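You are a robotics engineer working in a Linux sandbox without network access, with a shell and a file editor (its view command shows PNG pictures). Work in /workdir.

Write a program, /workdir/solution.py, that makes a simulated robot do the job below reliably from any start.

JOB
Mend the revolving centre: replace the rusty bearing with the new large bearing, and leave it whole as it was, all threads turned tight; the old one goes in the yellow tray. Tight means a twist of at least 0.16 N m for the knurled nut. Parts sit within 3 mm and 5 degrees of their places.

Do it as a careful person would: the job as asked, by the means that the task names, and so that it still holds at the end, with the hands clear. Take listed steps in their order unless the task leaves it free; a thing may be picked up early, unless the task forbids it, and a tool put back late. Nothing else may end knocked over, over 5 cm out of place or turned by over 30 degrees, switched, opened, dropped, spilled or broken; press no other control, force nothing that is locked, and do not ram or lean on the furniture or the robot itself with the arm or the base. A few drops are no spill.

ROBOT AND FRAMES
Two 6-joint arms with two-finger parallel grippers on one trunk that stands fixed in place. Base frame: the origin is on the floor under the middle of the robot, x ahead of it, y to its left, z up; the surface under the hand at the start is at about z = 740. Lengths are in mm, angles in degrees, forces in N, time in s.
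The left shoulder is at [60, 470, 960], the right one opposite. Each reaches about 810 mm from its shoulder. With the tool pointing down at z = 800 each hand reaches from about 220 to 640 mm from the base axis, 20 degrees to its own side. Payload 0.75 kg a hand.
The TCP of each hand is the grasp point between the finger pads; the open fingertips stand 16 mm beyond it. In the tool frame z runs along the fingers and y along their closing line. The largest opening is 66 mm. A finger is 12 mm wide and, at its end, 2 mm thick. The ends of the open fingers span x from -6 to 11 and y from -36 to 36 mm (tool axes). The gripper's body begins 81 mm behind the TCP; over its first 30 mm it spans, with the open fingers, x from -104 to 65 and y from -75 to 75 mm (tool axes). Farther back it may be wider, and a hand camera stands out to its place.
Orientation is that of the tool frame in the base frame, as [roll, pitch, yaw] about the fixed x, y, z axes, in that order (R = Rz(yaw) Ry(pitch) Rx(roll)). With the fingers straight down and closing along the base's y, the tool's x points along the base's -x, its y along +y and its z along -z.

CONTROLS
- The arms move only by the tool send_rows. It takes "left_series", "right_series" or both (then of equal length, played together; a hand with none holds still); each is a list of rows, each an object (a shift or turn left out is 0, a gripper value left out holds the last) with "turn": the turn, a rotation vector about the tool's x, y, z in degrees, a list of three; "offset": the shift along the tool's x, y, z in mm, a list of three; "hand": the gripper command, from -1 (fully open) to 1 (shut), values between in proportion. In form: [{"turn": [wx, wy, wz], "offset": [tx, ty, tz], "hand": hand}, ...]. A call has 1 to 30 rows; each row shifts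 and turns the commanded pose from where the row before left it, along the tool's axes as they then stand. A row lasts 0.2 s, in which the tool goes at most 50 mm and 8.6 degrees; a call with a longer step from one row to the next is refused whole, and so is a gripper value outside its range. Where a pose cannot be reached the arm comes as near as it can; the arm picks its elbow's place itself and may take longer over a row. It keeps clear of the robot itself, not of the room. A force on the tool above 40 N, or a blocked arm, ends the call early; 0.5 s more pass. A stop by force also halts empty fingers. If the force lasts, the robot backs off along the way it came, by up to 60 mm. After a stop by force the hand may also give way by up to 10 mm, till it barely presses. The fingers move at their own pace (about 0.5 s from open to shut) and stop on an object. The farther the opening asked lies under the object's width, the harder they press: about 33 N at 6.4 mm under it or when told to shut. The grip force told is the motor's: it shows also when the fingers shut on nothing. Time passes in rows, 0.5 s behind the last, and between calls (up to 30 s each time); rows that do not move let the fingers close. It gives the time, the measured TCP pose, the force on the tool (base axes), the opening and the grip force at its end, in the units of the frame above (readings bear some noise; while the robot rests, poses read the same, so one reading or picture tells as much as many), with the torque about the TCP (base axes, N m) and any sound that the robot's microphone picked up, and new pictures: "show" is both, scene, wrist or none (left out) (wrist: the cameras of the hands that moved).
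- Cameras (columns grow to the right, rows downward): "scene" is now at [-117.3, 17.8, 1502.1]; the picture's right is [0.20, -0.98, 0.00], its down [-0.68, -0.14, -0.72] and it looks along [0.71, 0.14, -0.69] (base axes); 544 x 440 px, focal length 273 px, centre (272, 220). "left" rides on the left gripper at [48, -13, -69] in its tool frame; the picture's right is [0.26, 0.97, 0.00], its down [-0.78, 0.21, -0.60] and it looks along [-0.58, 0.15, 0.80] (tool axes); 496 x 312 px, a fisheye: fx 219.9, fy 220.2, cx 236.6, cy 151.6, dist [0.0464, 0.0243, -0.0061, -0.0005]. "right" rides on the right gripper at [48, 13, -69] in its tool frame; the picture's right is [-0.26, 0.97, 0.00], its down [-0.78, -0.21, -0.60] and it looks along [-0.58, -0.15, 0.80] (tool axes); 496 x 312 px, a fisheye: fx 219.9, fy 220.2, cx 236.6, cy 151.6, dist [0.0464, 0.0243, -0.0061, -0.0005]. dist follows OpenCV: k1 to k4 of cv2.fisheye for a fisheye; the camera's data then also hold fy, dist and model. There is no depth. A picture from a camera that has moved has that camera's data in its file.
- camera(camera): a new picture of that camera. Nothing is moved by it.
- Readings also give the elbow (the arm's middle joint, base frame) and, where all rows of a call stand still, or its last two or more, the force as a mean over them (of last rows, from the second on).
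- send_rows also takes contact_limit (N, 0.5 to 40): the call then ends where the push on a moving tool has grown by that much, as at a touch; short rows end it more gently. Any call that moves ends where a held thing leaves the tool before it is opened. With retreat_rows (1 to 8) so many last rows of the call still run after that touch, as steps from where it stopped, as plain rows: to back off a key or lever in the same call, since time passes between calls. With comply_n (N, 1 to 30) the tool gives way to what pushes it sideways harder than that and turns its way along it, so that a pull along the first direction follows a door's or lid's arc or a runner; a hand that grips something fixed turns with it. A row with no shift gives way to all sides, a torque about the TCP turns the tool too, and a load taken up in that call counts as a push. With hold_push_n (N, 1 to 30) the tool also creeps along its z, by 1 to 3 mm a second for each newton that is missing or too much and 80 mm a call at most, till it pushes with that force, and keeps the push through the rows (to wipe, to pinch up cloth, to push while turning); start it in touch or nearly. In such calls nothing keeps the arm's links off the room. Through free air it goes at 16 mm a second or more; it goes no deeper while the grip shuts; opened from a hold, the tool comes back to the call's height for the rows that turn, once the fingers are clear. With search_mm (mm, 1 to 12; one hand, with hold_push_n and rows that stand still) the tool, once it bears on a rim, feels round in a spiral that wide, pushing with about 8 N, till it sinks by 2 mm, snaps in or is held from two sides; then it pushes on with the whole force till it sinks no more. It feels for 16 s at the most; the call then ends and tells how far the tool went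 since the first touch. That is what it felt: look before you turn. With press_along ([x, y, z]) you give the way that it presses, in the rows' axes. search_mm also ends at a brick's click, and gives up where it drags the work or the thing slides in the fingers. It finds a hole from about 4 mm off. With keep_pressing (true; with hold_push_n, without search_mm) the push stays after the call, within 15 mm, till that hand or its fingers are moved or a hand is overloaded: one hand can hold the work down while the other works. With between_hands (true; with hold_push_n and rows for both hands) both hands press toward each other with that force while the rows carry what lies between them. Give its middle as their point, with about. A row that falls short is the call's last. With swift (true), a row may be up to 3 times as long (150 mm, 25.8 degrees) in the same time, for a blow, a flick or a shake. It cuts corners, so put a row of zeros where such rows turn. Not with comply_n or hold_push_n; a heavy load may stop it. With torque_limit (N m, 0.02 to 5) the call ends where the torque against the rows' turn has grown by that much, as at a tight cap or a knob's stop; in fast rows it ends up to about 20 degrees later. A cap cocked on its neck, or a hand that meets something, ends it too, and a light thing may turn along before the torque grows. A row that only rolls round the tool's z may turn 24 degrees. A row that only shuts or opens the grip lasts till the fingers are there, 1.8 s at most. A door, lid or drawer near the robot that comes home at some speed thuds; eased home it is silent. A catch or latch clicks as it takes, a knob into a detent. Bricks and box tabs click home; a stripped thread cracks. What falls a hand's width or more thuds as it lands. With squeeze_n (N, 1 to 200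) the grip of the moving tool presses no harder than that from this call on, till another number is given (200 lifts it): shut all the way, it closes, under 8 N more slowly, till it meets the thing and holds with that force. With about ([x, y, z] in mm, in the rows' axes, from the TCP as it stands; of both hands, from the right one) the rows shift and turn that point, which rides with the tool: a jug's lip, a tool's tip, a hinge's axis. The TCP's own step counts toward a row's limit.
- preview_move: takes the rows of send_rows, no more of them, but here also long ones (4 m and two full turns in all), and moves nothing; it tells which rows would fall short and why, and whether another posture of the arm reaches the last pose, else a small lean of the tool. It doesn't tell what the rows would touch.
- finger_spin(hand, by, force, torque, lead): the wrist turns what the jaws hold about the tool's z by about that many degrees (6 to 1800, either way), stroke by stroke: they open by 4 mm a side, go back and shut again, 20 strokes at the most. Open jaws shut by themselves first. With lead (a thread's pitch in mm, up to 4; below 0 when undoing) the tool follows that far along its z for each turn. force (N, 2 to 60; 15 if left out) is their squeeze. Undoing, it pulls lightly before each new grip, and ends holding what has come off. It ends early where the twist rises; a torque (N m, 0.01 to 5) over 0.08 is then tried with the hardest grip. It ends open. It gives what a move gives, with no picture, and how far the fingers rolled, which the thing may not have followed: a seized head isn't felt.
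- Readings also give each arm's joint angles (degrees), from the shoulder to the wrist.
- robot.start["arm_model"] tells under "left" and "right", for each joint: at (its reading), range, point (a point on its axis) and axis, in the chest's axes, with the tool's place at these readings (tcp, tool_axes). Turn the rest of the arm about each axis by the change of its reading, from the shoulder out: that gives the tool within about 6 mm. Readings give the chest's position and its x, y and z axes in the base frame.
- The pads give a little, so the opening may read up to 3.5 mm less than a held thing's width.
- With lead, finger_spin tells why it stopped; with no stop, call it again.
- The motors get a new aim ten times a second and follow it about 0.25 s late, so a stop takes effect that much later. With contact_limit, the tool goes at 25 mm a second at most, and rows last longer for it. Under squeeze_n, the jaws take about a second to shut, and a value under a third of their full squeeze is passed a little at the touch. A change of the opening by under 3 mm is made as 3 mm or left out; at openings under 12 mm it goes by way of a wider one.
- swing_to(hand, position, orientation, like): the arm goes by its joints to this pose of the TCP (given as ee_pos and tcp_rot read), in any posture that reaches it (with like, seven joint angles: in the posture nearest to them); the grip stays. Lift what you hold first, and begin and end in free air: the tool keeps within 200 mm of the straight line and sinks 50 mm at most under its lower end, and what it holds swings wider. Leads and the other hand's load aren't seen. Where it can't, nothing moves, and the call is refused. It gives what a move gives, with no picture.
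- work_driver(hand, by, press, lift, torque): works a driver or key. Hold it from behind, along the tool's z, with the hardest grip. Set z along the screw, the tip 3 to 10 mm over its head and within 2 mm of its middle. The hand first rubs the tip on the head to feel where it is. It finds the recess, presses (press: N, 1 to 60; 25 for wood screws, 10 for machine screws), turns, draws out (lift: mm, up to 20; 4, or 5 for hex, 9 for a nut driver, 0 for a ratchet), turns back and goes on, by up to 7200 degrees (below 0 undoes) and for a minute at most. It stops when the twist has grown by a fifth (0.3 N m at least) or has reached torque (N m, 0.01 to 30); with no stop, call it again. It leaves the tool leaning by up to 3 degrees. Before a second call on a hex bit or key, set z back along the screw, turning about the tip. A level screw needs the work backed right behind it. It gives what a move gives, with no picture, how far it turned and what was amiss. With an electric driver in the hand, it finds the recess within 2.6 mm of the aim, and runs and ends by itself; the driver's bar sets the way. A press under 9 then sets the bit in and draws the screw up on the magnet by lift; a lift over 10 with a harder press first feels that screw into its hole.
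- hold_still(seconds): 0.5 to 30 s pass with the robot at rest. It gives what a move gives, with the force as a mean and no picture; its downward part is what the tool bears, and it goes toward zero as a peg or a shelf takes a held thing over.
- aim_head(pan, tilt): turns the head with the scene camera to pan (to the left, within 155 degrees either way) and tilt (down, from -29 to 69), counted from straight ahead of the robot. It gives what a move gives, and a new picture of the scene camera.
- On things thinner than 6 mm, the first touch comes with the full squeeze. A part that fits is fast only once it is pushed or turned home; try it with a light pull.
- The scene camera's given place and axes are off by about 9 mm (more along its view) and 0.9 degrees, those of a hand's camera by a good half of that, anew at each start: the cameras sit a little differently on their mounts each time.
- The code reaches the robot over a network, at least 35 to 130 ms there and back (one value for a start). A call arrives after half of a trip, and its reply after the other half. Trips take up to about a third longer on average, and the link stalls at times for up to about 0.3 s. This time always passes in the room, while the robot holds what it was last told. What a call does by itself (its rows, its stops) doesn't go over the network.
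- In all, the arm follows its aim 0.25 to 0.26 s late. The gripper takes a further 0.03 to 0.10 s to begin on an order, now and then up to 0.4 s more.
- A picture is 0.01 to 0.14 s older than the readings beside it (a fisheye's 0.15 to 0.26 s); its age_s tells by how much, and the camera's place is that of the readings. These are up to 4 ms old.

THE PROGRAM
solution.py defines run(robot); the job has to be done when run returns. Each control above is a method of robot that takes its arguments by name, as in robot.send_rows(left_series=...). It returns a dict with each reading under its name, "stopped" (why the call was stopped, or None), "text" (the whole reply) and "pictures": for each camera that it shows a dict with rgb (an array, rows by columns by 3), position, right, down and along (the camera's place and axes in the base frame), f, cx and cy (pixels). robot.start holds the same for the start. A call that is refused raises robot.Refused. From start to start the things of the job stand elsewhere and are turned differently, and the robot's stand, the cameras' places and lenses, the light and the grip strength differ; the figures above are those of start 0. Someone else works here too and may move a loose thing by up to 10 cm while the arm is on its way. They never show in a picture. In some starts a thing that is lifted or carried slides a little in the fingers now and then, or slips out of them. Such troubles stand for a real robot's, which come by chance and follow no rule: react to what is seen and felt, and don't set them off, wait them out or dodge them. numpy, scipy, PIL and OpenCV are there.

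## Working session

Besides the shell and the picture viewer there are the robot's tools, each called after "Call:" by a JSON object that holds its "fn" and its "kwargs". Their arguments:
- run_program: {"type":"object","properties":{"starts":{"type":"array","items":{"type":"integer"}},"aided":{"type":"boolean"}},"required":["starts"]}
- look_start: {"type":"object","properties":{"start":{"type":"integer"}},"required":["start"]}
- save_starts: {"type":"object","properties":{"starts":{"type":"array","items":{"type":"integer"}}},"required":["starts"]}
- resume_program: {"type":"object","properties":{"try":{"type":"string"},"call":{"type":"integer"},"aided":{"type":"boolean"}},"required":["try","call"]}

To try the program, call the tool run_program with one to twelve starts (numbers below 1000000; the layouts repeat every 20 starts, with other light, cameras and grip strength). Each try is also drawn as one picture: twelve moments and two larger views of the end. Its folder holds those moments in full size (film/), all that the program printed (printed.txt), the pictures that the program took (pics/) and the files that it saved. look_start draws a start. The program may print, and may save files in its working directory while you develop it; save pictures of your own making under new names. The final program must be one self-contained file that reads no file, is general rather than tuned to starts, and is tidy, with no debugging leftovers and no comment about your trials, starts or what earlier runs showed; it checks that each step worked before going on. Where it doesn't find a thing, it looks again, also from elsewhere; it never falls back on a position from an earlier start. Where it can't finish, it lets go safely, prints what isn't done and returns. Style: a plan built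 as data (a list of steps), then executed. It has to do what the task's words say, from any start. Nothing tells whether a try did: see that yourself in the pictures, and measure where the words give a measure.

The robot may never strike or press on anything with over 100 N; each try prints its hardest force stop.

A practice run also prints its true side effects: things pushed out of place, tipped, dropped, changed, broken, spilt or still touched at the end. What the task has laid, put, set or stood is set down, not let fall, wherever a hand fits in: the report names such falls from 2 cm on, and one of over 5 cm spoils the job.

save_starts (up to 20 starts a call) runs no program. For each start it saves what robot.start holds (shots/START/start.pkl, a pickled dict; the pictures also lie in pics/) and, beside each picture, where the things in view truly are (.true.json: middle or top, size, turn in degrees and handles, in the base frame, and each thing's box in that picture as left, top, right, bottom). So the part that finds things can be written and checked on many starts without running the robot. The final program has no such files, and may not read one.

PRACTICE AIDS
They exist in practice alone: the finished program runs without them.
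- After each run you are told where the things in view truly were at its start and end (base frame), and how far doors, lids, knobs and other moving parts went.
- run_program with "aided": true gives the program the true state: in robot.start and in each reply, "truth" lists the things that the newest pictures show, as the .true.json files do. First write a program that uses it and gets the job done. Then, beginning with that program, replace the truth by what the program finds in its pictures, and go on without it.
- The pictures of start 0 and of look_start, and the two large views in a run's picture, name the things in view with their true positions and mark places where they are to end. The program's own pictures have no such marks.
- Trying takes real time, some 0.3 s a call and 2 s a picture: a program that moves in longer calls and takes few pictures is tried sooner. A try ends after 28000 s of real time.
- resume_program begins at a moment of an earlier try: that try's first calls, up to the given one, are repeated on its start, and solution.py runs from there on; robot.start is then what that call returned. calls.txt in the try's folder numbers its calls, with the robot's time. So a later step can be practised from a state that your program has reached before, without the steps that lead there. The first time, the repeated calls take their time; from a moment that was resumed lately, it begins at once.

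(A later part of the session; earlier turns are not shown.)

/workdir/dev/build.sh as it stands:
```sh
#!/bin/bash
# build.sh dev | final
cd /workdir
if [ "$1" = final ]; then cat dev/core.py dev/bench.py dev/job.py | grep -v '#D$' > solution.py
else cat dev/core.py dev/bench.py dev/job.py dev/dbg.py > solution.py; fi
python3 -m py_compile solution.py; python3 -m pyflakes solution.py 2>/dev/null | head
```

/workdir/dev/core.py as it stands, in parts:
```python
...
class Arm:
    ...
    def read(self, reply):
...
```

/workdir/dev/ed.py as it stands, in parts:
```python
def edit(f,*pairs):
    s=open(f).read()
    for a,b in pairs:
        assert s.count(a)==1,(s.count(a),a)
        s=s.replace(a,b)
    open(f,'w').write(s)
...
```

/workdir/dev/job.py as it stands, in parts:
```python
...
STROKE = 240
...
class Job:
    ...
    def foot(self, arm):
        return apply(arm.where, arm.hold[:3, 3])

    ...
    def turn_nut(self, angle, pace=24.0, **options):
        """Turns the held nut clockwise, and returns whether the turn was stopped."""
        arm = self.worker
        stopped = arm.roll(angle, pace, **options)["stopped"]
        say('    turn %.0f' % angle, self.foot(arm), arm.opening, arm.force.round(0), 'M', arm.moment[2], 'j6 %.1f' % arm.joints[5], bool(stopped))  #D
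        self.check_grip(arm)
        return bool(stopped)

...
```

```bash
cd /workdir; sed -n 1,380p dev/job.py
```

```text
# ---------------------------------------------------------------- the job

AXIS = np.zeros(2)
OVER_SPINDLE = 178.0
HELD_SPREAD = spread_of(1.5, 0.4, 2.0, 0.7, 5.0, 0.01)
STROKE = 240
TIGHT = 0.33
ATTEMPTS = 4


def hand_points(arm, opening):
    """Points on the underside of the fingers, their rail, both cameras and the wrist."""
    fingers = [(x, side * (opening / 2 + y), z) for side in (1, -1)
               for z, xs, ys in ((16, (-5, 10), (0, 3)), (0, (-8, 12), (0, 10)), (-20, (-15, 0, 16), (3, 18)),
                                 (-45, (-22, 3, 28), (5, 17, 28))) for x in xs for y in ys]
    rail = [(x, y, z) for x, z in ((-20, -81), (0, -81), (20, -81), (20, -105)) for y in np.linspace(-76, 76, 12)]
    camera = [(x, arm.mount[1, 3] + y, z) for y in (-12, 0, 12)
              for x, z in ((35, -95), (46, -78), (64, -80), (62, -100))]
    wrist = [(x, y, z) for y in (-21, -7, 7, 21) for x, z in
             ((26, -145), (26, -170), (26, -195), (-44, -95), (-66, -114), (-90, -106), (-112, -100), (-120, -122))]
    return np.array(fingers + rail + camera + wrist)


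def grip_on(part, lean=0.0):
    """The part's frame in the tool's when it is well held."""
    rise = np.sin(np.radians(lean))
    aside = (1.2 if part is NUT else 1.8) + 4 * rise
    return inverse(pose([0, 0, part.tips + 4 + 7 * rise], hand_axes(0, lean)) @ pose([-aside, 0, -12]))


def span_for(part):
    return min(66.0, 2 * part.radius + 14)


def round_about(count):
    """A small shift off the axis, another one each time."""
    return turn([0, 0, 137 * count])[:2, 0] * (0.9 + 0.2 * count)


class Job:
    def __init__(self, robot):
        self.robot = robot
        self.arms = [Arm(robot, side, pose(TABLE_HEIGHT * UP)) for side in ("left", "right")]
        self.glances = itertools.cycle([(0, 50), (14, 46), (-14, 54), (0, 40)])
        self.worker = self.busy = self.bench = self.lost = None

    # seeing

    def view(self, arm, target, distance, swerve=0.0, ahead=15.0):
        """A free pose from which the hand's camera sees a point from about that far, clear of the fingers."""
        way = np.array([-np.sin(np.radians(ahead)), 0, np.cos(np.radians(ahead))])
        for farther in range(0, 200, 15):
            for aside in (0, 30, -30):
                axes = hand_axes(arm.outward(target) + swerve + aside)
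                sight = arm.mount[:3, 3] * [1, 0, 1] + (distance + farther) * way
                goal = arm.lean_in(pose(target - axes @ sight, axes), target)
                if self.bench.clears(apply(goal, self.points(arm)), 18):
                    return goal
        raise Trouble("there is no room for a look")

    def points(self, arm):
        points = hand_points(arm, arm.opening)
        if arm.held:
            return np.vstack([points, apply(arm.hold, circle(arm.held.radius, 0, 8)[:, :3])])
        return points

    def screens(self, arm):
        screens = [arm.finger_screen()]
        if arm.held:
            screens.append((arm.held.outline, inverse(arm.camera_in_tool()) @ arm.hold))
        return screens

    def column(self, arm, but=None):
        """The spindle and the parts on it, as screens."""
        camera = inverse(arm.camera())
        return [(SPINDLE, camera)] + [(part.outline, camera @ pose(foot * UP))
                                      for part, foot in self.bench.stack.items() if part is not but]

    def look(self, arm):
        picture = arm.picture()
        arm.drift()
        shot(arm, picture)  #D
        return picture

    def see_stand(self, arm, picture):
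        bodies = [(Plate(), self.bench.plate), (SPINDLE, pose())]
        whole = NUT in self.bench.stack and not arm.calibrated
        bodies += [(part.shape if whole and part in (CONE, NUT) else part.outline, pose(foot * UP))
                   for part, foot in self.bench.stack.items()]
        return arm.learn(lambda state: inverse(arm.camera(state)), picture, bodies, self.screens(arm), 0.45).good

    def see_held(self, arm, picture):
        """Measures how the part sits in the fingers, and returns whether it is still held well."""
        part, camera = arm.held, inverse(arm.camera_in_tool())
        fit = Fit(picture, [(part.shape, pose())], [arm.finger_screen()] + self.column(arm))
        found = fit.solve(camera @ arm.hold, HELD_SPREAD, 4)
        if found.share < 0.55:
            found = max(found, fit.solve(camera @ arm.hold, 9 * HELD_SPREAD, 8), key=lambda other: other.share)
        FITS.append((fit, found))  #D
        say('    held %.2f' % found.share, found.step, 'truth', truth(arm.held, self.bench), 'est', (arm.camera() @ found.frame)[:3, 3], 'hold', (inverse(camera) @ found.frame)[:3, 3] - grip_on(part, arm.lean)[:3, 3])  #D
        if found.share < 0.38:
            return False
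        arm.hold[:3, 3] = (inverse(camera) @ found.frame)[:3, 3]
        aside, _, out = arm.hold[:3, 3] - grip_on(part, arm.lean)[:3, 3]
        return np.hypot(*found.step[3:5]) < 6 and -4 < aside < 4.5 and -5 < out < 4

    def see_on_spindle(self, arm, picture, part):
        """The height at which the part sits on the spindle, or None if it is not seen there."""
        camera, screens = inverse(arm.camera()), self.screens(arm) + self.column(arm, part)
        fit = Fit(picture, [(part.shape, pose())], screens)
        found = max((fit.solve(camera @ pose(height * UP), spread_of(0.7, 0.7, 2, 1, 1, 0.01))
                     for height in np.arange(part.seat, SPINDLE_TOP + 2, 4)),
                    key=lambda found: found.share * (found.weight > 15))
        foot = (arm.camera() @ found.frame)[:3, 3]
        view = PlanView(picture, arm.camera(), foot, 90, foot[2] + part.height, 1.0, screens[:2])
        FITS.append((fit, found))  #D
        say('    on spindle', part.name, '%.2f %.2f' % (found.share, view.middle_misfit(part.top)), foot, truth(part, self.bench))  #D
        return foot[2] if found.share > 0.5 and view.middle_misfit(part.top) < 0.55 else None

    def calibrate(self, arm):
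        """Learns the arm's errors from views of the stand and of its own fingers."""
        seen = 0
        for swerve, distance, opening in ((0, 290, 66), (45, 225, 45), (-30, 225, 56), (20, 330, 66), (-50, 260, 45)):
            arm.open_to(opening)
            self.travel(arm, self.view(arm, 50 * UP, distance, swerve, 22))
            picture = self.look(arm)
            arm.learn(lambda state: inverse(arm.camera_in_tool(state)), picture,
                      [(Fingers(arm.opening), pose())], (), 0.5)
            seen += self.see_stand(arm, picture)
            if seen == 3:
                break
        else:
            raise Trouble("the stand could not be measured")
        say('  calibrated', arm.side, arm.state)  #D
        arm.calibrated = True
        if arm is self.worker:
            self.bench.plate = level_frame(AXIS, 0, arm.unturn_stand()) @ self.bench.plate

    def misfits(self, arm, picture, part, middle, half):
        """A plan view round a place, and how unlike the part standing on the table each of its cells is."""
        view = PlanView(picture, arm.camera(), middle, half, part.height, 1.0, self.screens(arm))
        return view, view.rings(part.paint) + (self.bench.heights(view.grid, 0, self.bench.places) > 0)

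    def doubt(self, arm, picture, part, misfit, place):
        """How doubtful it is that the part stands at about that place, and its foot there."""
        if misfit > 0.45:
            return 1.0, None
        fit = Fit(picture, [(part.shape, pose())], self.screens(arm))
        rise = 0.4 if arm is self.worker else 2.5
        found = fit.solve(inverse(arm.camera()) @ level_frame(place, 0), spread_of(2, 2, rise, 0.4, 0.4, 0.01), 3)
        FITS.append((fit, found))  #D
        say('    scan', part.name, '%.2f %.2f' % (misfit, found.share), (arm.camera() @ found.frame)[:3, 3], truth(part, self.bench))  #D
        return misfit - 0.3 * found.share if found.share > 0.45 else 1.0, (arm.camera() @ found.frame)[:3, 3]

    def scan(self, arm, picture):
        """Notes where the loose parts in a picture stand now, and returns their feet."""
        sightings, seen = [], {}
        for part, last in self.bench.places.items():
            view, misfit = self.misfits(arm, picture, part, last, 135)
            far = np.linalg.norm(view.grid - last, axis=-1) > 25
            for cells, most in ((misfit + far, 0.2), (misfit + ~far, 0.1)):
                doubt, foot = self.doubt(arm, picture, part, *view.best(cells))
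                if doubt < most:
                    sightings.append((doubt, part, foot))
        eye = arm.camera()[:3, 3]
        for _, part, foot in sorted(sightings, key=lambda sighting: sighting[0]):
            top = foot + part.height * UP
            if part not in seen and not any(other.outline.hides(np.array([top - spot]), eye - spot, 2)[0]
                                            for other, spot in seen.items()):
                seen[part] = foot
        self.bench.places.update({part: foot[:2] for part, foot in seen.items()})
        return seen

    def inspect(self, arm, part, place):
        """Looks at a place from close by, and returns the part's foot if it stands there."""
        for _ in range(3):
            self.travel(arm, self.view(arm, np.r_[place, part.height], 140))
            foot = self.scan(arm, self.look(arm)).get(part)
            if foot is None or np.linalg.norm(foot[:2] - place) < 25:
                return foot
            place = foot[:2]
        return None

    def find(self, arm, part):
        """The part's foot: looks where it was last seen, then farther and farther round."""
        last = self.bench.places[part]
        foot, ruled_out = self.inspect(arm, part, last), []
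        for off, angle in [(0, 0)] + [(off, angle) for off in (130, 260) for angle in range(0, 360, 60)]:
            middle = last + turn([0, 0, angle])[:2, 0] * off
            if foot is None and self.bench.room_near(middle) > 20:
                self.travel(arm, self.view(arm, np.r_[middle, 0], 320))
                view, misfit = self.misfits(arm, self.look(arm), part, middle, 170)
                misfit, place = view.best(misfit + sum(np.linalg.norm(view.grid - spot, axis=-1) < 20
                                                       for spot in ruled_out))
                say('    search', part.name, middle, '%.2f' % misfit, place, truth(part, self.bench))  #D
                if misfit < 0.5:
                    self.bench.places[part] = place
                    foot = self.inspect(arm, part, place)
                    ruled_out.append(place)
        if foot is None:
            self.bench.places[part] = last
            raise Trouble(f"the {part.name} is not to be found")
        return foot

    def find_tray(self, arm):
        """Notes where the tray is now, and returns the picture that shows it."""
        for swerve, distance in ((0, 330), (40, 400), (-40, 400)):
            self.travel(arm, self.view(arm, self.bench.tray[:3, 3], distance, swerve, 10))
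            picture = self.look(arm)
            tray = PlanView(picture, arm.camera(), self.bench.tray[:2, 3], 200, 20, 2, self.screens(arm)).tray()
            say('  tray', None if tray is None else tray[:2, 3], self.bench.tray[:2, 3])  #D
            if tray is not None:
                self.bench.tray = tray
                return picture
        raise Trouble("the tray is not to be found")

    # moving about

    def rest(self, arm):
        side = 1 if arm.side == "left" else -1
        goal = inverse(arm.stand) @ pose([310, 430 * side, 1040], hand_axes(0))
        if arm is self.busy:
            self.travel(arm, goal)
        else:
            arm.swing(goal)

    def use(self, arm):
        """Lets the other arm withdraw, and makes this one ready."""
        if self.busy not in (None, arm):
            self.rest(self.busy)
        self.busy = arm
        if not arm.calibrated:
            self.calibrate(arm)
        return arm

    def travel(self, arm, goal):
        """Up, across over whatever stands between, and down to the goal."""
        points, start = self.points(arm), arm.where
        far = np.linalg.norm(goal[:2, 3] - start[:2, 3]) > 40
        for level in range(55 if far else 0, 300, 6):
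            first, last = (arm.lean_in(shifted(end, max(0, level - apply(end, points)[:, 2].min()) * UP))
                           for end in (start, goal))
            if self.bench.clears(np.array([apply(frame, points) for frame in arm.arc(first, last, 12)]), 12):
                break
        else:
            raise Trouble("there is no clear way")
        if not arm.aim_known:
            self.go(arm, arm.line(start, first, 10))
            arm.swing(first)
            start = first
        up, down = (arm.line(a, b, pace) if np.linalg.norm(gap(a, b)[:3]) > 2 else []
                    for a, b, pace in ((start, first, 10), (last, goal, 15)))
        self.go(arm, up + arm.arc(first, last, 25) + down)

    def go(self, arm, poses, **options):
        stopped = not arm.follow(poses, **options)
        self.check_grip(arm)
        if stopped:
            raise Trouble(f"the arm was stopped: {arm.reply['stopped']}")

    def go_to(self, arm, goal, pace, **options):
        self.go(arm, arm.line(arm.where, goal, pace), **options)

    # holding

    def grips(self, arm, part):
        return -5 < arm.opening - 2 * part.radius < 2.5

    def check_grip(self, arm):
        part = arm.held
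        if part and not self.grips(arm, part):
            say('    GRIP', part.name, arm.opening, self.foot(arm))  #D
            self.bench.places[part] = self.foot(arm)[:2]
            self.lost, arm.held = part, None
            raise Trouble(f"the {part.name} has left the fingers")

    def grasp(self, arm, part, frame, lean=0):
        arm.shut()
        if not self.grips(arm, part):
            say('    MISS', part.name, arm.opening, truth(part, self.bench))  #D
            raise Trouble(f"the fingers missed the {part.name}")
        arm.held, arm.hold, arm.lean = part, inverse(arm.where) @ frame, lean
        arm.hold[1, 3] = 0.0
        self.bench.places.pop(part, None)
        self.bench.stack.pop(part, None)

    def release(self, arm):
        part, foot = arm.held, self.foot(arm)
        if self.on_spindle(arm):
            self.bench.stack[part] = max(foot[2], part.seat)
        else:
            self.bench.places[part] = foot[:2]
        arm.held = None
        arm.ease()
        arm.open_to(span_for(part))

    def foot(self, arm):
        return apply(arm.where, arm.hold[:3, 3])

    def on_spindle(self, arm):
        foot = self.foot(arm)
        return np.linalg.norm(foot[:2]) < 15 and foot[2] < SPINDLE_TOP + 3

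    def holding(self, arm, place, height, heading):
        """The tool's pose that puts the held part's foot there."""
        return level_frame(place, height, heading) @ inverse(arm.hold)

    # choosing arms and spots; a carrier is an arm with the lean of its hand

    @property
    def upright(self):
        return self.worker, 0

    def heading_for(self, carrier, part, place, skip=(), least=6):
        """A heading with which the hand reaches and fits round the part at that place, or None."""
        arm, lean = carrier
        points, grip, goals = hand_points(arm, span_for(part)), inverse(grip_on(part, lean)), {}
        for swerve in sorted(range(-150, 151, 5), key=abs):
            goal = level_frame(place, 0, arm.outward(place) + swerve) @ grip
            stretch, reach = arm.stretch(goal)
            if stretch > reach - least / 3:
                break
            goals[swerve] = goal
        for margin in range(15, least - 1, -3):
            for swerve, goal in goals.items():
                if self.bench.clears(apply(goal, points), margin, (part, *skip)) and arm.at_ease(goal):
                    return arm.outward(place) + swerve
        return None

    def carriers(self, part, place, skip=()):
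        """The carriers that serve for the part at that place, the handiest first."""
        ways = [(self.upright, 6)] + [((arm, lean), least) for least, most in ((12, 33), (6, 45))
                                      for arm in self.arms for lean in range(0, most + 1, 3)]
        return (carrier for carrier, least in ways if self.heading_for(carrier, part, place, skip, least) is not None)

    def hinders(self, part, place):
        """Whether the part, standing there, would be in the way of taking up another."""
        places = self.bench.places
        others = {other: spot for other, spot in places.items() if other is not part}
        near = [other for other, spot in others.items() if np.linalg.norm(spot - place) < 190]
        handiest = []
        for self.bench.places in (others, {**others, part: place}):
            handiest.append([next(self.carriers(other, others[other]), None) for other in near])
        self.bench.places = places
        return handiest[0] != handiest[1]

    def spot_for(self, part, *carriers):
        """A free spot that suits the carriers as well as the upright working hand, or None."""
        shoulder = self.worker.shoulder
        for place in self.bench.free_places(part, shoulder):
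            if (260 < np.linalg.norm(place - shoulder[:2]) < 565
                    and all(self.heading_for(carrier, part, place, (), 15) is not None
                            for carrier in (*carriers, self.upright)) and not self.hinders(part, place)):
                return place
        return None

    # on the table

    def pick(self, carrier, part, foot):
        arm, lean = carrier
        frame = level_frame(foot, foot[2], self.heading_for(carrier, part, foot[:2]))
        goal = frame @ inverse(grip_on(part, lean))
        arm.open_to(span_for(part))
        self.travel(arm, shifted(goal, (part.height - part.tips + 10) * UP))
        self.go_to(arm, shifted(goal, 3 * UP), 6)
        arm.settle(goal, 1.0, 1.2)
        self.grasp(arm, part, frame, lean)
        say('  picked', part.name, arm.side, 'lean', lean, 'op', arm.opening, arm.hold[:3, 3])  #D
        self.go_to(arm, shifted(goal, 25 * UP), 6)

    def take(self, part, suits):
        """Picks the part up with the handiest carrier that suits, and returns that carrier, or None."""
        def suitable():
            return filter(suits, self.carriers(part, self.bench.places[part]))

        looked = []
        for _ in self.arms:
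            arm = next((arm for arm, _ in suitable() if arm not in looked), None if looked else self.busy)
```

```bash
cd /workdir; sed -n 380,750p dev/job.py; cat dev/dbg.py; cat dev/ed.py dev/lib.py
```

```text
            arm = next((arm for arm, _ in suitable() if arm not in looked), None if looked else self.busy)
            if arm is None:
                break
            foot = self.find(self.use(arm), part)
            looked.append(arm)
            carrier = next((carrier for carrier in suitable() if carrier[0] is arm), None)
            if carrier:
                self.pick(carrier, part, foot)
                return carrier
        return None

    def fetch(self, part):
        """Takes a part from the table, upright in the working hand, if need be by way of a better spot."""
        for _ in range(3):
            carrier = self.take(part, lambda way: way == self.upright or self.spot_for(part, way) is not None)
            if carrier == self.upright:
                return
            if carrier:
                self.park()
        raise Trouble(f"no hand gets at the {part.name}")

    def set_down(self, arm, place, level, heading):
        part = arm.held
        self.travel(arm, self.holding(arm, place, level + 20, heading))
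        self.see_held(arm, self.look(arm))
        for depth in (4, 8):
            self.go_to(arm, self.holding(arm, place, level - depth, heading), 3)
            height = self.foot(arm)[2] - level
            if height > 3 - depth and not 2 < height < 6:
                break
        say('  down', part.name, self.foot(arm), level, depth, arm.force.round(0))  #D
        if height > 6:
            raise Trouble(f"something is in the way of the {part.name}")
        self.release(arm)
        self.go_to(arm, shifted(arm.where, (part.height - part.tips + 12) * UP), 7)

    def park(self, *onward):
        """Stands the held part on a free spot, from which the onward carriers can take it."""
        arm = self.busy
        part, carrier = arm.held, (arm, arm.lean)
        for _ in range(4):
            place = self.spot_for(part, carrier, *onward)
            if place is None:
                break
            self.travel(arm, self.view(arm, np.r_[place, 0], 200, ahead=6))
            self.scan(arm, self.look(arm))
            heading = self.heading_for(carrier, part, place)
            if heading is not None and self.bench.heights(place, part.radius + 25) == 0:
                return self.set_down(arm, place, 0, heading)
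        raise Trouble(f"there is no free spot for the {part.name}")

    def tray_heading(self, carrier, part):
        return self.heading_for(carrier, part, self.bench.tray[:2, 3], ["tray"])

    def lay_in_tray(self, arm, heading):
        part = arm.held
        self.set_down(arm, self.bench.tray[:2, 3], TRAY_FLOOR, heading)
        place = self.bench.places[part]
        picture = self.find_tray(arm)
        view = PlanView(picture, arm.camera(), place, 200, TRAY_FLOOR + part.height, 1.0, self.screens(arm))
        inside = np.abs((view.grid - self.bench.tray[:2, 3]) @ self.bench.tray[:2, :2]) < TRAY_HALF - 15
        misfit, _ = view.best(view.rings(part.top) + ~inside.all(-1))
        say('  in tray %.2f' % misfit, _, truth(part, self.bench))  #D
        if misfit > 0.55:
            raise Trouble(f"the {part.name} is not seen in the tray")
        del self.bench.places[part]

    # on the spindle

    def at_axis(self, height, swerve=0.0, place=AXIS):
        """The working hand's pose that puts the held part on the spindle's axis."""
        return self.holding(self.worker, place, height, self.worker.outward(AXIS) + swerve)

    def check_spindle(self, part, swerve=0.0):
        """Looks down the spindle, notes how high the part sits on it, and returns whether it is seen there."""
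        arm = self.use(self.worker)
        self.travel(arm, pose(OVER_SPINDLE * UP, hand_axes(arm.outward(AXIS) + swerve)))
        picture = self.look(arm)
        if not self.see_stand(arm, picture):
            arm.calibrated = False
            raise Trouble("the stand is not where it was")
        height = self.see_on_spindle(arm, picture, part)
        if height is not None:
            self.bench.stack[part] = part.seat if height < part.seat + 2.5 else height
            self.bench.places.pop(part, None)
        return height is not None

    def straddle(self, part, swerve=0.0):
        """Brings the open fingers round a part on the spindle, and returns the part's frame."""
        arm = self.use(self.worker)
        arm.open_to(span_for(part))
        self.check_spindle(part, swerve)
        frame = level_frame(AXIS, self.bench.stack[part], arm.outward(AXIS) + swerve)
        goal = frame @ inverse(grip_on(part))
        self.go_to(arm, shifted(goal, 2 * UP), 8)
        arm.settle(goal)
        return frame

    def twist(self, start, end, place=AXIS):
        """Slides the held part from one height to another while turning it to and fro."""
        arm = self.worker
        arm.follow([self.at_axis(start + (end - start) * row / 12, 20 * (abs((row - 3) % 12 - 6) - 3), place)
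                    for row in range(1, 13)], swift=True)
        say('    twist %.1f->%.1f' % (start, end), np.round(place, 1), self.foot(arm), arm.force.round(0), arm.opening)  #D
        self.check_grip(arm)
        return self.foot(arm)[2]

    def work_up(self):
        """Twists the held part up and off the spindle."""
        arm = self.worker
        aim = height = self.foot(arm)[2]
        for _ in range(20):
            if height > arm.held.entry - 1:
                return self.go_to(arm, self.at_axis(SPINDLE_TOP + 15), 4)
            start, aim = aim, height + 14
            height = self.twist(start, aim)
        raise Trouble(f"the {arm.held.name} is stuck on the spindle")

    def line_up(self):
        """Brings the held part onto the spindle's axis, just over its first close fit."""
        arm = self.worker
        part = arm.held
        self.travel(arm, self.at_axis(SPINDLE_TOP + 18))
        picture = self.look(arm)
        if not self.see_held(arm, picture):
            raise Trouble(f"the {part.name} has shifted in the fingers")
        self.see_stand(arm, picture)
        arm.settle(self.at_axis(SPINDLE_TOP + 4), 1.0, 3.0)
        if part.entry < SPINDLE_TOP:
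            self.go_to(arm, self.at_axis(part.entry), 3, shake=1.0)
        arm.settle(self.at_axis(part.entry), 0.6, 2.0)

    def work_down(self):
        """Twists the held part down to its seat, feeling round where it meets a shoulder.

        Only the bearings are pressed home; the other parts sink the last bit without a twist.
        """
        arm = self.worker
        part, snug = arm.held, arm.held in BEARINGS
        aim = height = self.foot(arm)[2]
        stalls = 0
        while height > part.seat + (6 if not snug else 2 if stalls else -0.3):
            if stalls == 9:
                raise Trouble(f"the {part.name} does not go down")
            guided = height < part.entry - 9
            start = aim
            aim = max(height - (10 if guided else 6) - min(stalls, 3), part.seat - (9 if snug else 0))
            before, height = height, self.twist(start, aim, AXIS if guided or stalls < 2 else round_about(stalls))
            stalls = stalls + 1 if before - height < 0.7 else 0
        if not snug:
            self.go_to(arm, self.at_axis(part.seat - 1.5), 2, shake=1.0)
            say('    sunk', self.foot(arm), arm.force.round(0), arm.opening)  #D

    # the nut

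    def grip_nut(self, swerve):
        """Rolls the open hand to one side, takes the nut there, and returns the height of its foot."""
        arm = self.worker
        if arm.held:
            self.release(arm)
        frame = level_frame(AXIS, self.bench.stack[NUT], arm.outward(AXIS) + swerve)
        goal = frame @ inverse(grip_on(NUT))
        arm.roll((arm.posture(goal)[5] - arm.aim[5]) * arm.roll_sign)
        off = apply(goal, arm.pivot) - apply(arm.where, arm.pivot)
        if np.hypot(*off[:2]) > 1.5 or abs(off[2]) > 1.8:
            arm.settle(goal, 1.2, 1.5)
        self.grasp(arm, NUT, frame)
        self.see_held(arm, self.look(arm))
        return self.foot(arm)[2]

    def turn_nut(self, angle, pace=24.0, **options):
        """Turns the held nut clockwise, and returns whether the turn was stopped."""
        arm = self.worker
        stopped = arm.roll(angle, pace, **options)["stopped"]
        say('    turn %.0f' % angle, self.foot(arm), arm.opening, arm.force.round(0), 'M', arm.moment[2], 'j6 %.1f' % arm.joints[5], bool(stopped))  #D
        self.check_grip(arm)
        return bool(stopped)

    def nut_lifts(self):
        """Whether the held nut follows a light pull."""
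        arm = self.worker
        before = self.foot(arm)[2]
        self.go_to(arm, shifted(arm.where, 7 * UP), 2)
        say('    pull', self.foot(arm)[2] - before, arm.force.round(0))  #D
        return self.foot(arm)[2] - before > 2.5

    def unscrew(self):
        arm = self.worker
        self.straddle(NUT, -STROKE / 2)
        for _ in range(18):
            height = self.grip_nut(-STROKE / 2)
            if _ == 0: [self.turn_nut(-4, 4) for k in range(9)]  #D
            self.turn_nut(-STROKE + 36 * (_ == 0))
            if height > THREAD_START - 2.5 and self.nut_lifts():
                return self.go_to(arm, shifted(arm.where, 20 * UP), 4)
        raise Trouble("the nut does not come off")

    def start_nut(self):
        """Lowers the held nut over the spindle's end onto the start of the thread."""
        arm = self.worker
        for attempt in range(8):
            place = round_about(attempt) if attempt else AXIS
            self.go_to(arm, self.at_axis(THREAD_START - 3, place=place), 1.2, shake=1.0)
            say('    start', self.foot(arm), arm.force.round(0), arm.opening)  #D
            if self.foot(arm)[2] < THREAD_START + 2.5:
                return
            self.go_to(arm, self.at_axis(NUT.entry), 3)
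        raise Trouble("the nut does not go onto the spindle")

    def tighten(self):
        """Turns the nut on in small steps, and returns whether it has become tight within this stroke."""
        arm = self.worker
        while arm.joints[5] * arm.roll_sign < STROKE / 2 + 30:
            self.turn_nut(5, 5)
            if abs(arm.moment[2]) > TIGHT:
                return True
        return False

    def screw_down(self):
        arm = self.worker
        for _ in range(18):
            height = self.grip_nut(STROKE / 2)
            self.go_to(arm, shifted(arm.where, -(4 if height > THREAD_START - 2 else 1) * UP), 2)
            if self.turn_nut(STROKE, 24 if height > NUT.seat + 2.5 else 8, torque_limit=0.15) and self.tighten():
                return
        raise Trouble("the nut does not get tight")

    # steps

    def survey(self):
        for arm in self.arms:
            self.rest(arm)
        pan, tilt = next(self.glances)
        self.robot.aim_head(pan=pan, tilt=tilt)
        self.bench = Bench(Picture(self.robot.camera(camera="scene")["pictures"]["scene"]))
        for arm in self.arms:
            arm.expect(self.bench.frame)
        self.arms.sort(key=lambda arm: np.linalg.norm(arm.shoulder))
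        self.worker = self.arms[0]
        self.use(self.worker)

    def take_off(self, part):
        if part is NUT:
            return self.unscrew()
        self.grasp(self.worker, part, self.straddle(part))
        say('  grasp', part.name, self.worker.opening, self.worker.hold[:3, 3])  #D
        self.work_up()

    def remove(self, part):
        if part in self.bench.stack:
            self.take_off(part)
            self.park()

    def discard(self, part):
        if part in self.bench.stack:
            self.take_off(part)
        for _ in range(4):
            if not self.busy.held and not self.take(part, lambda way: self.tray_heading(way, part) is not None):
                self.fetch(part)
            arm = self.busy
            carrier = arm, arm.lean
            if self.tray_heading(carrier, part) is not None:
                self.find_tray(arm)
            heading = self.tray_heading(carrier, part)
            if heading is not None:
                return self.lay_in_tray(arm, heading)
            onward = (way for way in self.carriers(part, self.bench.tray[:2, 3], ["tray"])
                      if self.spot_for(part, carrier, way) is not None)
            self.park(next(onward, carrier))
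        raise Trouble("the tray is out of reach")

    def mount(self, part):
        arm = self.worker
        if part in self.bench.stack:
            self.grasp(arm, part, self.straddle(part))
        else:
            self.fetch(part)
            self.line_up()
        self.work_down()
        self.release(arm)
        self.check_spindle(part)
        if self.bench.stack[part] > part.seat + 2.5:
            raise Trouble(f"the {part.name} is not home")

    def fasten(self):
        if NUT in self.bench.stack:
            self.straddle(NUT, STROKE / 2)
        else:
            self.fetch(NUT)
            self.line_up()
            self.start_nut()
        self.screw_down()
        self.release(self.worker)
        self.check_spindle(NUT)
        if self.bench.stack[NUT] > NUT.seat + 2.5:
            raise Trouble("the nut is not home")

    def withdraw(self):
        if self.busy:
            self.rest(self.busy)

    def recover(self):
        """Empties the hand safely, and finds out where a lost part has got to."""
        arm = self.busy
        if arm is None:
            return
        if arm.held and self.on_spindle(arm):
            if arm.held is NUT or self.foot(arm)[2] < arm.held.entry - 12:
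                self.release(arm)
            else:
                self.work_up()
        if arm.held:
            return self.park()
        arm.ease()
        arm.open_to(arm.span)
        part, self.lost = self.lost, None
        if part and not (np.linalg.norm(self.bench.places[part]) < 40 and self.check_spindle(part)):
            self.find(self.busy, part)


PLAN = [
    ("find the centre, the new bearing and the tray", Job.survey),
    ("unscrew the knurled nut", Job.remove, NUT),
    ("take off the flanged collar", Job.remove, COLLAR),
    ("take off the cone head", Job.remove, CONE),
    ("take off the small bearing", Job.remove, SMALL),
    ("take off the brass spacer", Job.remove, SPACER),
    ("put the rusty bearing in the tray", Job.discard, RUSTY),
    ("fit the new large bearing", Job.mount, LARGE),
    ("put back the brass spacer", Job.mount, SPACER),
    ("put back the small bearing", Job.mount, SMALL),
    ("put back the cone head", Job.mount, CONE),
    ("put back the flanged collar", Job.mount, COLLAR),
    ("screw the knurled nut tight", Job.fasten),
]


def worked(job, action, *things):
    try:
        action(job, *things)
        return True
    except (Trouble, job.robot.Refused) as trouble:
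        print(f"{action.__name__}: {trouble}")
        say('TROUBLE', action.__name__, trouble)  #D
        return False


def carry_out(job, action, *things):
    for _ in range(ATTEMPTS):
        if worked(job, action, *things):
            return True
        any(worked(job, Job.recover) for _ in range(3))
    return False


def run(robot):
    job = Job(robot)
    for number, (title, *step) in enumerate(PLAN):
        if checkpoint(job, number, title): continue  #D
        if not carry_out(job, *step):
            print("not done:", "; ".join(title for title, *_ in PLAN[number:]))
            break
    carry_out(job, Job.withdraw)
    say('END t%.0f' % robot.clock)  #D


# ---- DEBUG
import pickle,os,copy,traceback,time
np.set_printoptions(precision=1,suppress=True,linewidth=170)
FITS=[];_last=[];_R=[None]
ALL={p.name:p for p in (RUSTY,LARGE,SMALL,SPACER,CONE,COLLAR,NUT)}
class Logged:
    def __init__(s,robot):
        s._r=robot;s.start=robot.start;s.Refused=robot.Refused;s.log=[];s.shots=[];s.n=0;s.truth={};s.marks={};s.resume=None;s.clock=0;s.C=None
        if robot.start['clock']>0.5:
            name,step=open('/workdir/dev/resume.txt').read().split()
            d=pickle.load(open('/workdir/runs/%s/log.pkl'%name,'rb'));s.start=d['start'];s.resume=(int(step),d['marks'][int(step)]);s.n=s.resume[1]['n'];s.marks={k:v for k,v in d['marks'].items() if k<int(step)}
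        for t in s.start.get('truth') or []:
            if t['name'] in ('knurled nut','cone head'): s.C=t['centre']
        if s.resume: s.C=s.resume[1]['C']
    def __getattr__(s,name):
        def g(**k):
            r=getattr(s._r,name)(**k);s.n+=1;s.clock=r.get('clock',s.clock)
            if r.get('pictures'):
                s.truth={t['name']:t for t in r.get('truth') or []}
                if s.C is None and 'knurled nut' in s.truth: s.C=s.truth['knurled nut']['centre']
            if 'sound' in r.get('text','').lower() or 'heard' in r.get('text','').lower(): say('    SOUND',[l for l in r['text'].split('\n') if 'sound' in l.lower() or 'heard' in l.lower()])
            s.log.append((s.n,name,k,{a:b for a,b in r.items() if a!='text'}));return r
        return g
    def save(s): pickle.dump(dict(log=s.log,shots=s.shots,start=s.start,marks=s.marks,C=s.C),open('log.pkl','wb'))
def truth(part,bench):
    R=_R[0];t=R.truth.get(part.name)
    return None if t is None or R.C is None else '%s t%d'%(np.array(t['centre'])-[R.C[0],R.C[1],740+part.height/2],t['tilt'])
def overlay(pic,fits,text=''):
    im=cv2.resize(pic.rgb,None,fx=2,fy=2,interpolation=cv2.INTER_CUBIC)
    for fit,found in fits:
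        e=fit.visible(found.frame)
        if len(e)==0: continue
        uv,_=fit.pixels(found.frame,e);t,n,w=fit.match(found.frame,e,2);ok=(np.abs(((t-uv)*n).sum(1))<1)&(w>0)
        for p,o in zip(uv,ok): cv2.circle(im,(int((p[0]*2+.5)*16),int((p[1]*2+.5)*16)),14,(0,255,0) if o else (255,0,0),-1,cv2.LINE_AA,4)
        text+=' %.2f/%d'%(found.share,found.weight)
    cv2.putText(im,text,(250,18),0,.55,(255,255,255),3);cv2.putText(im,text,(250,18),0,.55,(0,0,0),1)
    return im
def flush():
    if _last:
        n,p=_last.pop();cv2.imwrite('v%03d.jpg'%n,overlay(p,FITS,str(n))[:,:,::-1])
        _R[0].shots[-1]['shares']=[(type(f.bodies[0][0]).__name__,g.share,g.weight,g.step) for f,g in FITS]
    FITS.clear()
def shot(arm,picture):
    flush();R=_R[0]
    R.shots.append(dict(n=R.n,side=arm.side,cam=arm.camera(),tool=arm.where,opening=arm.opening,held=arm.held and arm.held.name,hold=copy.copy(arm.hold),truth=R.truth))
    _last.append((len(R.shots),picture));say('   v%d call %d t%.0f'%(len(R.shots),R.n,R.clock))
_log=open('log.txt','w')
def say(*a): print(*a,file=_log,flush=True)
def _pack(v):
    if isinstance(v,Part): return ('PART',v.name)
    if isinstance(v,dict): return {_pack(k):_pack(x) for k,x in v.items()}
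    if isinstance(v,(list,set)): return type(v)(_pack(x) for x in v)
    return copy.deepcopy(v)
def _unpack(v):
    if isinstance(v,tuple) and len(v)==2 and isinstance(v[0],str) and v[0]=='PART': return ALL[v[1]]
    if isinstance(v,dict): return {_unpack(k):_unpack(x) for k,x in v.items()}
    if isinstance(v,(list,set)): return type(v)(_unpack(x) for x in v)
    return v
def checkpoint(job,number,title):
    R=_R[0]
    if R.resume:
        step,m=R.resume
        if number<step: return True
        if number==step:
            job.bench=Bench.__new__(Bench);job.bench.__dict__.update(_unpack(m['bench']))
            by={a.side:a for a in job.arms}
            for d in m['arms']: by[d['side']].__dict__.update(_unpack(d))
            job.arms=[by[d['side']] for d in m['arms']];job.worker=job.arms[0];job.busy=by[m['busy']]
    if number:
        R.marks[number]=dict(n=R.n,C=R.C,bench=_pack(job.bench.__dict__),busy=job.busy.side,arms=[_pack({k:v for k,v in a.__dict__.items() if k not in ('robot','reply')}) for a in job.arms])
    say('STEP',number,title,'call',R.n,'t%.0f'%R.clock,'cpu%.0f'%time.process_time(),job.busy.sag if job.busy else '')
    return False
_run=run
if os.path.exists('/workdir/dev/plan.txt'): PLAN=eval(open('/workdir/dev/plan.txt').read())
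def run(robot):
    _R[0]=R=Logged(robot)
    try: _run(R)
    except Exception:
        say(traceback.format_exc());print(traceback.format_exc()[-400:])
    finally: flush();R.save()
def edit(f,*pairs):
    s=open(f).read()
    for a,b in pairs:
        assert s.count(a)==1,(s.count(a),a)
        s=s.replace(a,b)
    open(f,'w').write(s)
def between(f,a,b,new):
    s=open(f).read();assert s.count(a)==1,(s.count(a),a)
    i=s.index(a);j=s.index(b,i+1);open(f,'w').write(s[:i]+new+s[j:])
import pickle,sys,glob,os,numpy as np,cv2
src=''.join(open('/workdir/dev/%s.py'%n).read() for n in ('core','bench','job'))
def say(*a): pass
FITS=[]
exec(src)
np.set_printoptions(precision=2,suppress=True,linewidth=170)
ALL={p.name:p for p in (RUSTY,LARGE,SMALL,SPACER,CONE,COLLAR,NUT)}
def load(run):
    d=pickle.load(open('/workdir/runs/%s/log.pkl'%run,'rb'));by={n:r for n,name,k,r in d['log']}
    out=[]
    for i,s in enumerate(d['shots']):
        s=dict(s);s['v']=i+1;s['pic']=Picture(by[s['n']]['pictures'][s['side']]);s['run']=run
        cam_in_tool=inverse(s['tool'])@s['cam'];s['screens']=[(Fingers(s['opening']),inverse(cam_in_tool))]
        if s['held']: s['screens'].append((ALL[s['held']].outline,inverse(cam_in_tool)@s['hold']))
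        s['true']={n:(np.array(t['centre'])-[d['C'][0],d['C'][1],740+ALL[n].height/2],t['tilt']) for n,t in s['truth'].items() if n in ALL}
        out.append(s)
    return d,out
```

```bash
cd /workdir; rm dev/plan.txt; python3 - <<'E'
exec(open('dev/ed.py').read())
edit('dev/job.py',
("""            if _ == 0: [self.turn_nut(-4, 4) for k in range(9)]  #D
            self.turn_nut(-STROKE + 36 * (_ == 0))
""","""            self.turn_nut(-STROKE)
"""),
("return self.foot(arm)[2] - before > 2.5","return self.foot(arm)[2] - before > 1.5"))
E
bash dev/build.sh dev; nproc; free -g; df -h /workdir | tail -1; du -sh runs
```

```text
2
               total        used        free      shared  buff/cache   available
Mem:               3           0           3           0           0           3
Swap:              0           0           0
/dev/vda        252G  2.7G   79G   4% /
1.1G	runs
```

Call:
{"fn": "run_program", "kwargs": {"starts": [30,31,33,34,36,37,38,39,40,42,45,47], "aided": true}}

```text
start 30: the program ran to its end; ended at 1179 s after 583 calls; force stops 0; side effects: none; picture: runs/017_start30/film.png
truly, at the start (base frame, mm): large bearing middle [400.0, 28.0, 745.0], turned -73.0 degrees; cone head middle [430.0, 140.0, 829.0], turned -90.0 degrees; flanged collar middle [430.0, 140.0, 852.0], turned -90.0 degrees; knurled nut middle [430.0, 140.0, 871.0], turned -90.0 degrees; scrap tray top [445.0, -140.0, 744.0], turned -68.0 degrees; yellow tray middle [445.0, -140.0, 752.0], turned -68.0 degrees; leaflet middle [643.0, 29.0, 873.0], turned -89.0 degrees
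truly, at the end (base frame, mm): cone head middle [430.0, 140.0, 830.0], turned -90.0 degrees; flanged collar middle [430.0, 140.0, 853.0], turned -95.0 degrees; knurled nut middle [430.0, 140.0, 871.0], turned 19.0 degrees; rusty bearing middle [446.0, -138.0, 749.0], turned 144.0 degrees; scrap tray top [446.0, -140.0, 744.0], turned -68.0 degrees; yellow tray middle [446.0, -140.0, 752.0], turned -68.0 degrees
discard: the rusty bearing has left the fingers

start 31: the program ran to its end; ended at 1422 s after 649 calls; force stops 0; side effects: none; picture: runs/017_start31/film.png
truly, at the start (base frame, mm): large bearing middle [444.0, -50.0, 745.0], turned 169.0 degrees; cone head middle [430.0, 40.0, 829.0], turned -90.0 degrees; flanged collar middle [430.0, 40.0, 852.0], turned -90.0 degrees; knurled nut middle [430.0, 40.0, 871.0], turned -90.0 degrees; scrap tray top [554.0, -212.0, 744.0], turned -119.0 degrees; leaflet middle [645.0, 128.0, 873.0], turned -94.0 degrees
truly, at the end (base frame, mm): cone head middle [430.0, 40.0, 830.0], turned -89.0 degrees; flanged collar middle [430.0, 40.0, 853.0], turned -90.0 degrees; knurled nut middle [430.0, 40.0, 871.0], turned 18.0 degrees; rusty bearing middle [555.0, -213.0, 749.0], turned -135.0 degrees; scrap tray top [555.0, -212.0, 744.0], turned -119.0 degrees; yellow tray middle [555.0, -212.0, 752.0], turned -119.0 degrees

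start 33: the program ran to its end; ended at 1098 s after 549 calls; force stops 0; side effects: none; picture: runs/017_start33/film.png
truly, at the start (base frame, mm): large bearing middle [339.0, 41.0, 745.0], turned -173.0 degrees; cone head middle [430.0, 140.0, 829.0], turned -90.0 degrees; flanged collar middle [430.0, 140.0, 852.0], turned -90.0 degrees; knurled nut middle [430.0, 140.0, 871.0], turned -90.0 degrees; scrap tray top [430.0, -193.0, 744.0], turned -91.0 degrees; yellow tray middle [430.0, -193.0, 752.0], turned -91.0 degrees; leaflet middle [661.0, 236.0, 873.0], turned -84.0 degrees
truly, at the end (base frame, mm): cone head middle [430.0, 140.0, 830.0], turned 32.0 degrees; flanged collar middle [430.0, 140.0, 853.0], turned -91.0 degrees; knurled nut middle [430.0, 140.0, 871.0], turned 32.0 degrees; rusty bearing middle [434.0, -191.0, 749.0], turned -140.0 degrees; scrap tray top [430.0, -193.0, 744.0], turned -91.0 degrees; yellow tray middle [430.0, -193.0, 752.0], turned -91.0 degrees; leaflet middle [661.0, 236.0, 873.0], turned -84.0 degrees

start 34: the program ran to its end; ended at 1282 s after 608 calls; force stops 0; side effects: none; picture: runs/017_start34/film.png
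truly, at the start (base frame, mm): large bearing middle [369.0, 90.0, 745.0], turned -125.0 degrees; cone head middle [480.0, 90.0, 829.0], turned -90.0 degrees; flanged collar middle [480.0, 90.0, 852.0], turned -90.0 degrees; knurled nut middle [480.0, 90.0, 871.0], turned -90.0 degrees; scrap tray top [416.0, -180.0, 744.0], turned -128.0 degrees; yellow tray middle [416.0, -180.0, 752.0], turned -128.0 degrees
truly, at the end (base frame, mm): cone head middle [480.0, 90.0, 829.0], turned -91.0 degrees; flanged collar middle [480.0, 90.0, 852.0], turned 28.0 degrees; knurled nut middle [480.0, 90.0, 871.0], turned 19.0 degrees; rusty bearing middle [418.0, -177.0, 749.0], turned -129.0 degrees; scrap tray top [417.0, -179.0, 744.0], turned -128.0 degrees; yellow tray middle [417.0, -179.0, 752.0], turned -128.0 degrees

start 36: the program ran to its end; ended at 343 s after 184 calls; force stops 0; side effects: centre nut on the floor; picture: runs/017_start36/film.png
truly, at the start (base frame, mm): large bearing middle [425.0, 185.0, 745.0], turned 48.0 degrees; cone head middle [530.0, 140.0, 829.0], turned -90.0 degrees; knurled nut middle [530.0, 140.0, 871.0], turned -90.0 degrees; scrap tray top [628.0, -110.0, 744.0], turned -99.0 degrees; yellow tray middle [628.0, -110.0, 752.0], turned -99.0 degrees
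truly, at the end (base frame, mm): large bearing middle [425.0, 185.0, 745.0], turned 48.0 degrees; cone head middle [530.0, 140.0, 829.0], turned -90.0 degrees; flanged collar middle [530.0, 140.0, 852.0], turned -90.0 degrees; scrap tray top [628.0, -110.0, 744.0], turned -99.0 degrees
remove: the fingers missed the knurled nut
remove: the fingers missed the knurled nut
remove: the fingers missed the knurled nut
remove: the fingers missed the knurled nut
not done: unscrew the knurled nut; take off the flanged collar; take off the cone head; take off the small bearing; take off the brass spacer; put the rusty bearing in the tray; fit the new large bearing; put back the brass spacer; put back the small bearing; put back the cone head; put back the flanged collar; screw the knurled nut tight

start 37: the program ran to its end; ended at 1328 s after 614 calls; force stops 0; side effects: none; picture: runs/017_start37/film.png
truly, at the start (base frame, mm): large bearing middle [376.0, 112.0, 745.0], turned 72.0 degrees; cone head middle [430.0, 40.0, 829.0], turned -90.0 degrees; flanged collar middle [430.0, 40.0, 852.0], turned -90.0 degrees; knurled nut middle [430.0, 40.0, 871.0], turned -90.0 degrees; scrap tray top [381.0, -143.0, 744.0], turned -61.0 degrees; yellow tray middle [381.0, -143.0, 752.0], turned -61.0 degrees
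truly, at the end (base frame, mm): cone head middle [430.0, 40.0, 830.0], turned -97.0 degrees; flanged collar middle [430.0, 40.0, 853.0], turned -89.0 degrees; knurled nut middle [430.0, 40.0, 871.0], turned 63.0 degrees; rusty bearing middle [379.0, -139.0, 749.0], turned -83.0 degrees; scrap tray top [381.0, -143.0, 744.0], turned -61.0 degrees; yellow tray middle [381.0, -143.0, 752.0], turned -61.0 degrees
fasten: the nut does not go onto the spindle

start 38: the program ran to its end; ended at 1138 s after 561 calls; force stops 0; side effects: none; picture: runs/017_start38/film.png
truly, at the start (base frame, mm): large bearing middle [518.0, 160.0, 745.0], turned 96.0 degrees; cone head middle [430.0, 190.0, 829.0], turned -90.0 degrees; flanged collar middle [430.0, 190.0, 852.0], turned -90.0 degrees; knurled nut middle [430.0, 190.0, 871.0], turned -90.0 degrees; scrap tray top [429.0, -72.0, 744.0], turned -129.0 degrees; yellow tray middle [429.0, -72.0, 752.0], turned -129.0 degrees
truly, at the end (base frame, mm): cone head middle [430.0, 190.0, 830.0], turned -92.0 degrees; flanged collar middle [430.0, 190.0, 853.0], turned -90.0 degrees; knurled nut middle [430.0, 190.0, 871.0], turned 25.0 degrees; rusty bearing middle [428.0, -66.0, 749.0], turned -74.0 degrees; scrap tray top [428.0, -71.0, 744.0], turned -130.0 degrees
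discard: the rusty bearing has left the fingers
mount: the cone head has shifted in the fingers

start 39: the program ran to its end; ended at 1123 s after 565 calls; force stops 0; side effects: none; picture: runs/017_start39/film.png
truly, at the start (base frame, mm): large bearing middle [410.0, 7.0, 745.0], turned -116.0 degrees; cone head middle [480.0, 140.0, 829.0], turned -90.0 degrees; knurled nut middle [480.0, 140.0, 871.0], turned -90.0 degrees; scrap tray top [542.0, -119.0, 744.0], turned -69.0 degrees; yellow tray middle [542.0, -119.0, 752.0], turned -69.0 degrees; leaflet middle [711.0, 264.0, 873.0], turned -100.0 degrees
truly, at the end (base frame, mm): cone head middle [480.0, 140.0, 830.0], turned -90.0 degrees; flanged collar middle [480.0, 140.0, 853.0], turned -91.0 degrees; knurled nut middle [480.0, 140.0, 871.0], turned 74.0 degrees; rusty bearing middle [543.0, -118.0, 749.0], turned -137.0 degrees; scrap tray top [542.0, -119.0, 744.0], turned -69.0 degrees

start 40: the program ran to its end; ended at 1247 s after 606 calls; force stops 0; side effects: none; picture: runs/017_start40/film.png
truly, at the start (base frame, mm): large bearing middle [541.0, 14.0, 745.0], turned 93.0 degrees; cone head middle [530.0, 140.0, 829.0], turned -90.0 degrees; flanged collar middle [530.0, 140.0, 852.0], turned -90.0 degrees; knurled nut middle [530.0, 140.0, 871.0], turned -90.0 degrees; scrap tray top [451.0, -113.0, 744.0], turned -55.0 degrees; yellow tray middle [451.0, -113.0, 752.0], turned -55.0 degrees
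truly, at the end (base frame, mm): cone head middle [530.0, 140.0, 830.0], turned -90.0 degrees; flanged collar middle [530.0, 140.0, 853.0], turned -90.0 degrees; knurled nut middle [530.0, 140.0, 871.0], turned 28.0 degrees; rusty bearing middle [450.0, -113.0, 749.0], turned -126.0 degrees; scrap tray top [452.0, -113.0, 744.0], turned -55.0 degrees

start 42: the program ran to its end; ended at 1339 s after 622 calls; force stops 0; side effects: none; picture: runs/017_start42/film.png
truly, at the start (base frame, mm): large bearing middle [568.0, 31.0, 745.0], turned -21.0 degrees; cone head middle [480.0, 90.0, 829.0], turned -90.0 degrees; knurled nut middle [480.0, 90.0, 871.0], turned -90.0 degrees; scrap tray top [342.0, 26.0, 744.0], turned -27.0 degrees; yellow tray middle [342.0, 26.0, 752.0], turned -27.0 degrees
truly, at the end (base frame, mm): cone head middle [480.0, 90.0, 830.0], turned -93.0 degrees; flanged collar middle [480.0, 90.0, 853.0], turned -119.0 degrees; knurled nut middle [480.0, 90.0, 871.0], turned 162.0 degrees; rusty bearing middle [341.0, 28.0, 749.0], turned -113.0 degrees; scrap tray top [342.0, 26.0, 744.0], turned -27.0 degrees
remove: the knurled nut has left the fingers
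mount: the flanged collar has left the fingers

start 45: the program ran to its end; ended at 1195 s after 586 calls; force stops 0; side effects: none; picture: runs/017_start45/film.png
truly, at the start (base frame, mm): large bearing middle [542.0, 16.0, 745.0], turned 157.0 degrees; cone head middle [480.0, 90.0, 829.0], turned -90.0 degrees; knurled nut middle [480.0, 90.0, 871.0], turned -90.0 degrees; scrap tray top [333.0, -101.0, 744.0], turned 20.0 degrees; yellow tray middle [333.0, -101.0, 752.0], turned 20.0 degrees; leaflet middle [697.0, 0.0, 873.0], turned -90.0 degrees
truly, at the end (base frame, mm): cone head middle [480.0, 90.0, 830.0], turned -90.0 degrees; flanged collar middle [480.0, 90.0, 853.0], turned -91.0 degrees; knurled nut middle [480.0, 90.0, 871.0], turned 21.0 degrees; rusty bearing middle [333.0, -101.0, 749.0], turned -113.0 degrees; scrap tray top [333.0, -101.0, 744.0], turned 20.0 degrees; yellow tray middle [333.0, -101.0, 752.0], turned 20.0 degrees

start 47: the program ran to its end; ended at 1357 s after 646 calls; force stops 0; side effects: none; picture: runs/017_start47/film.png
truly, at the start (base frame, mm): large bearing middle [392.0, 118.0, 745.0], turned -49.0 degrees; cone head middle [480.0, 90.0, 829.0], turned -90.0 degrees; knurled nut middle [480.0, 90.0, 871.0], turned -90.0 degrees; scrap tray top [367.0, -184.0, 744.0], turned -119.0 degrees; yellow tray middle [367.0, -184.0, 752.0], turned -119.0 degrees; leaflet middle [675.0, 175.0, 873.0], turned -81.0 degrees
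truly, at the end (base frame, mm): cone head middle [480.0, 90.0, 830.0], turned -90.0 degrees; flanged collar middle [480.0, 90.0, 853.0], turned -93.0 degrees; knurled nut middle [480.0, 90.0, 871.0], turned 158.0 degrees; rusty bearing middle [370.0, -181.0, 749.0], turned -127.0 degrees; scrap tray top [368.0, -184.0, 744.0], turned -119.0 degrees; yellow tray middle [368.0, -184.0, 752.0], turned -119.0 degrees
mount: the small bearing has shifted in the fingers
fasten: the knurled nut has shifted in the fingers
```

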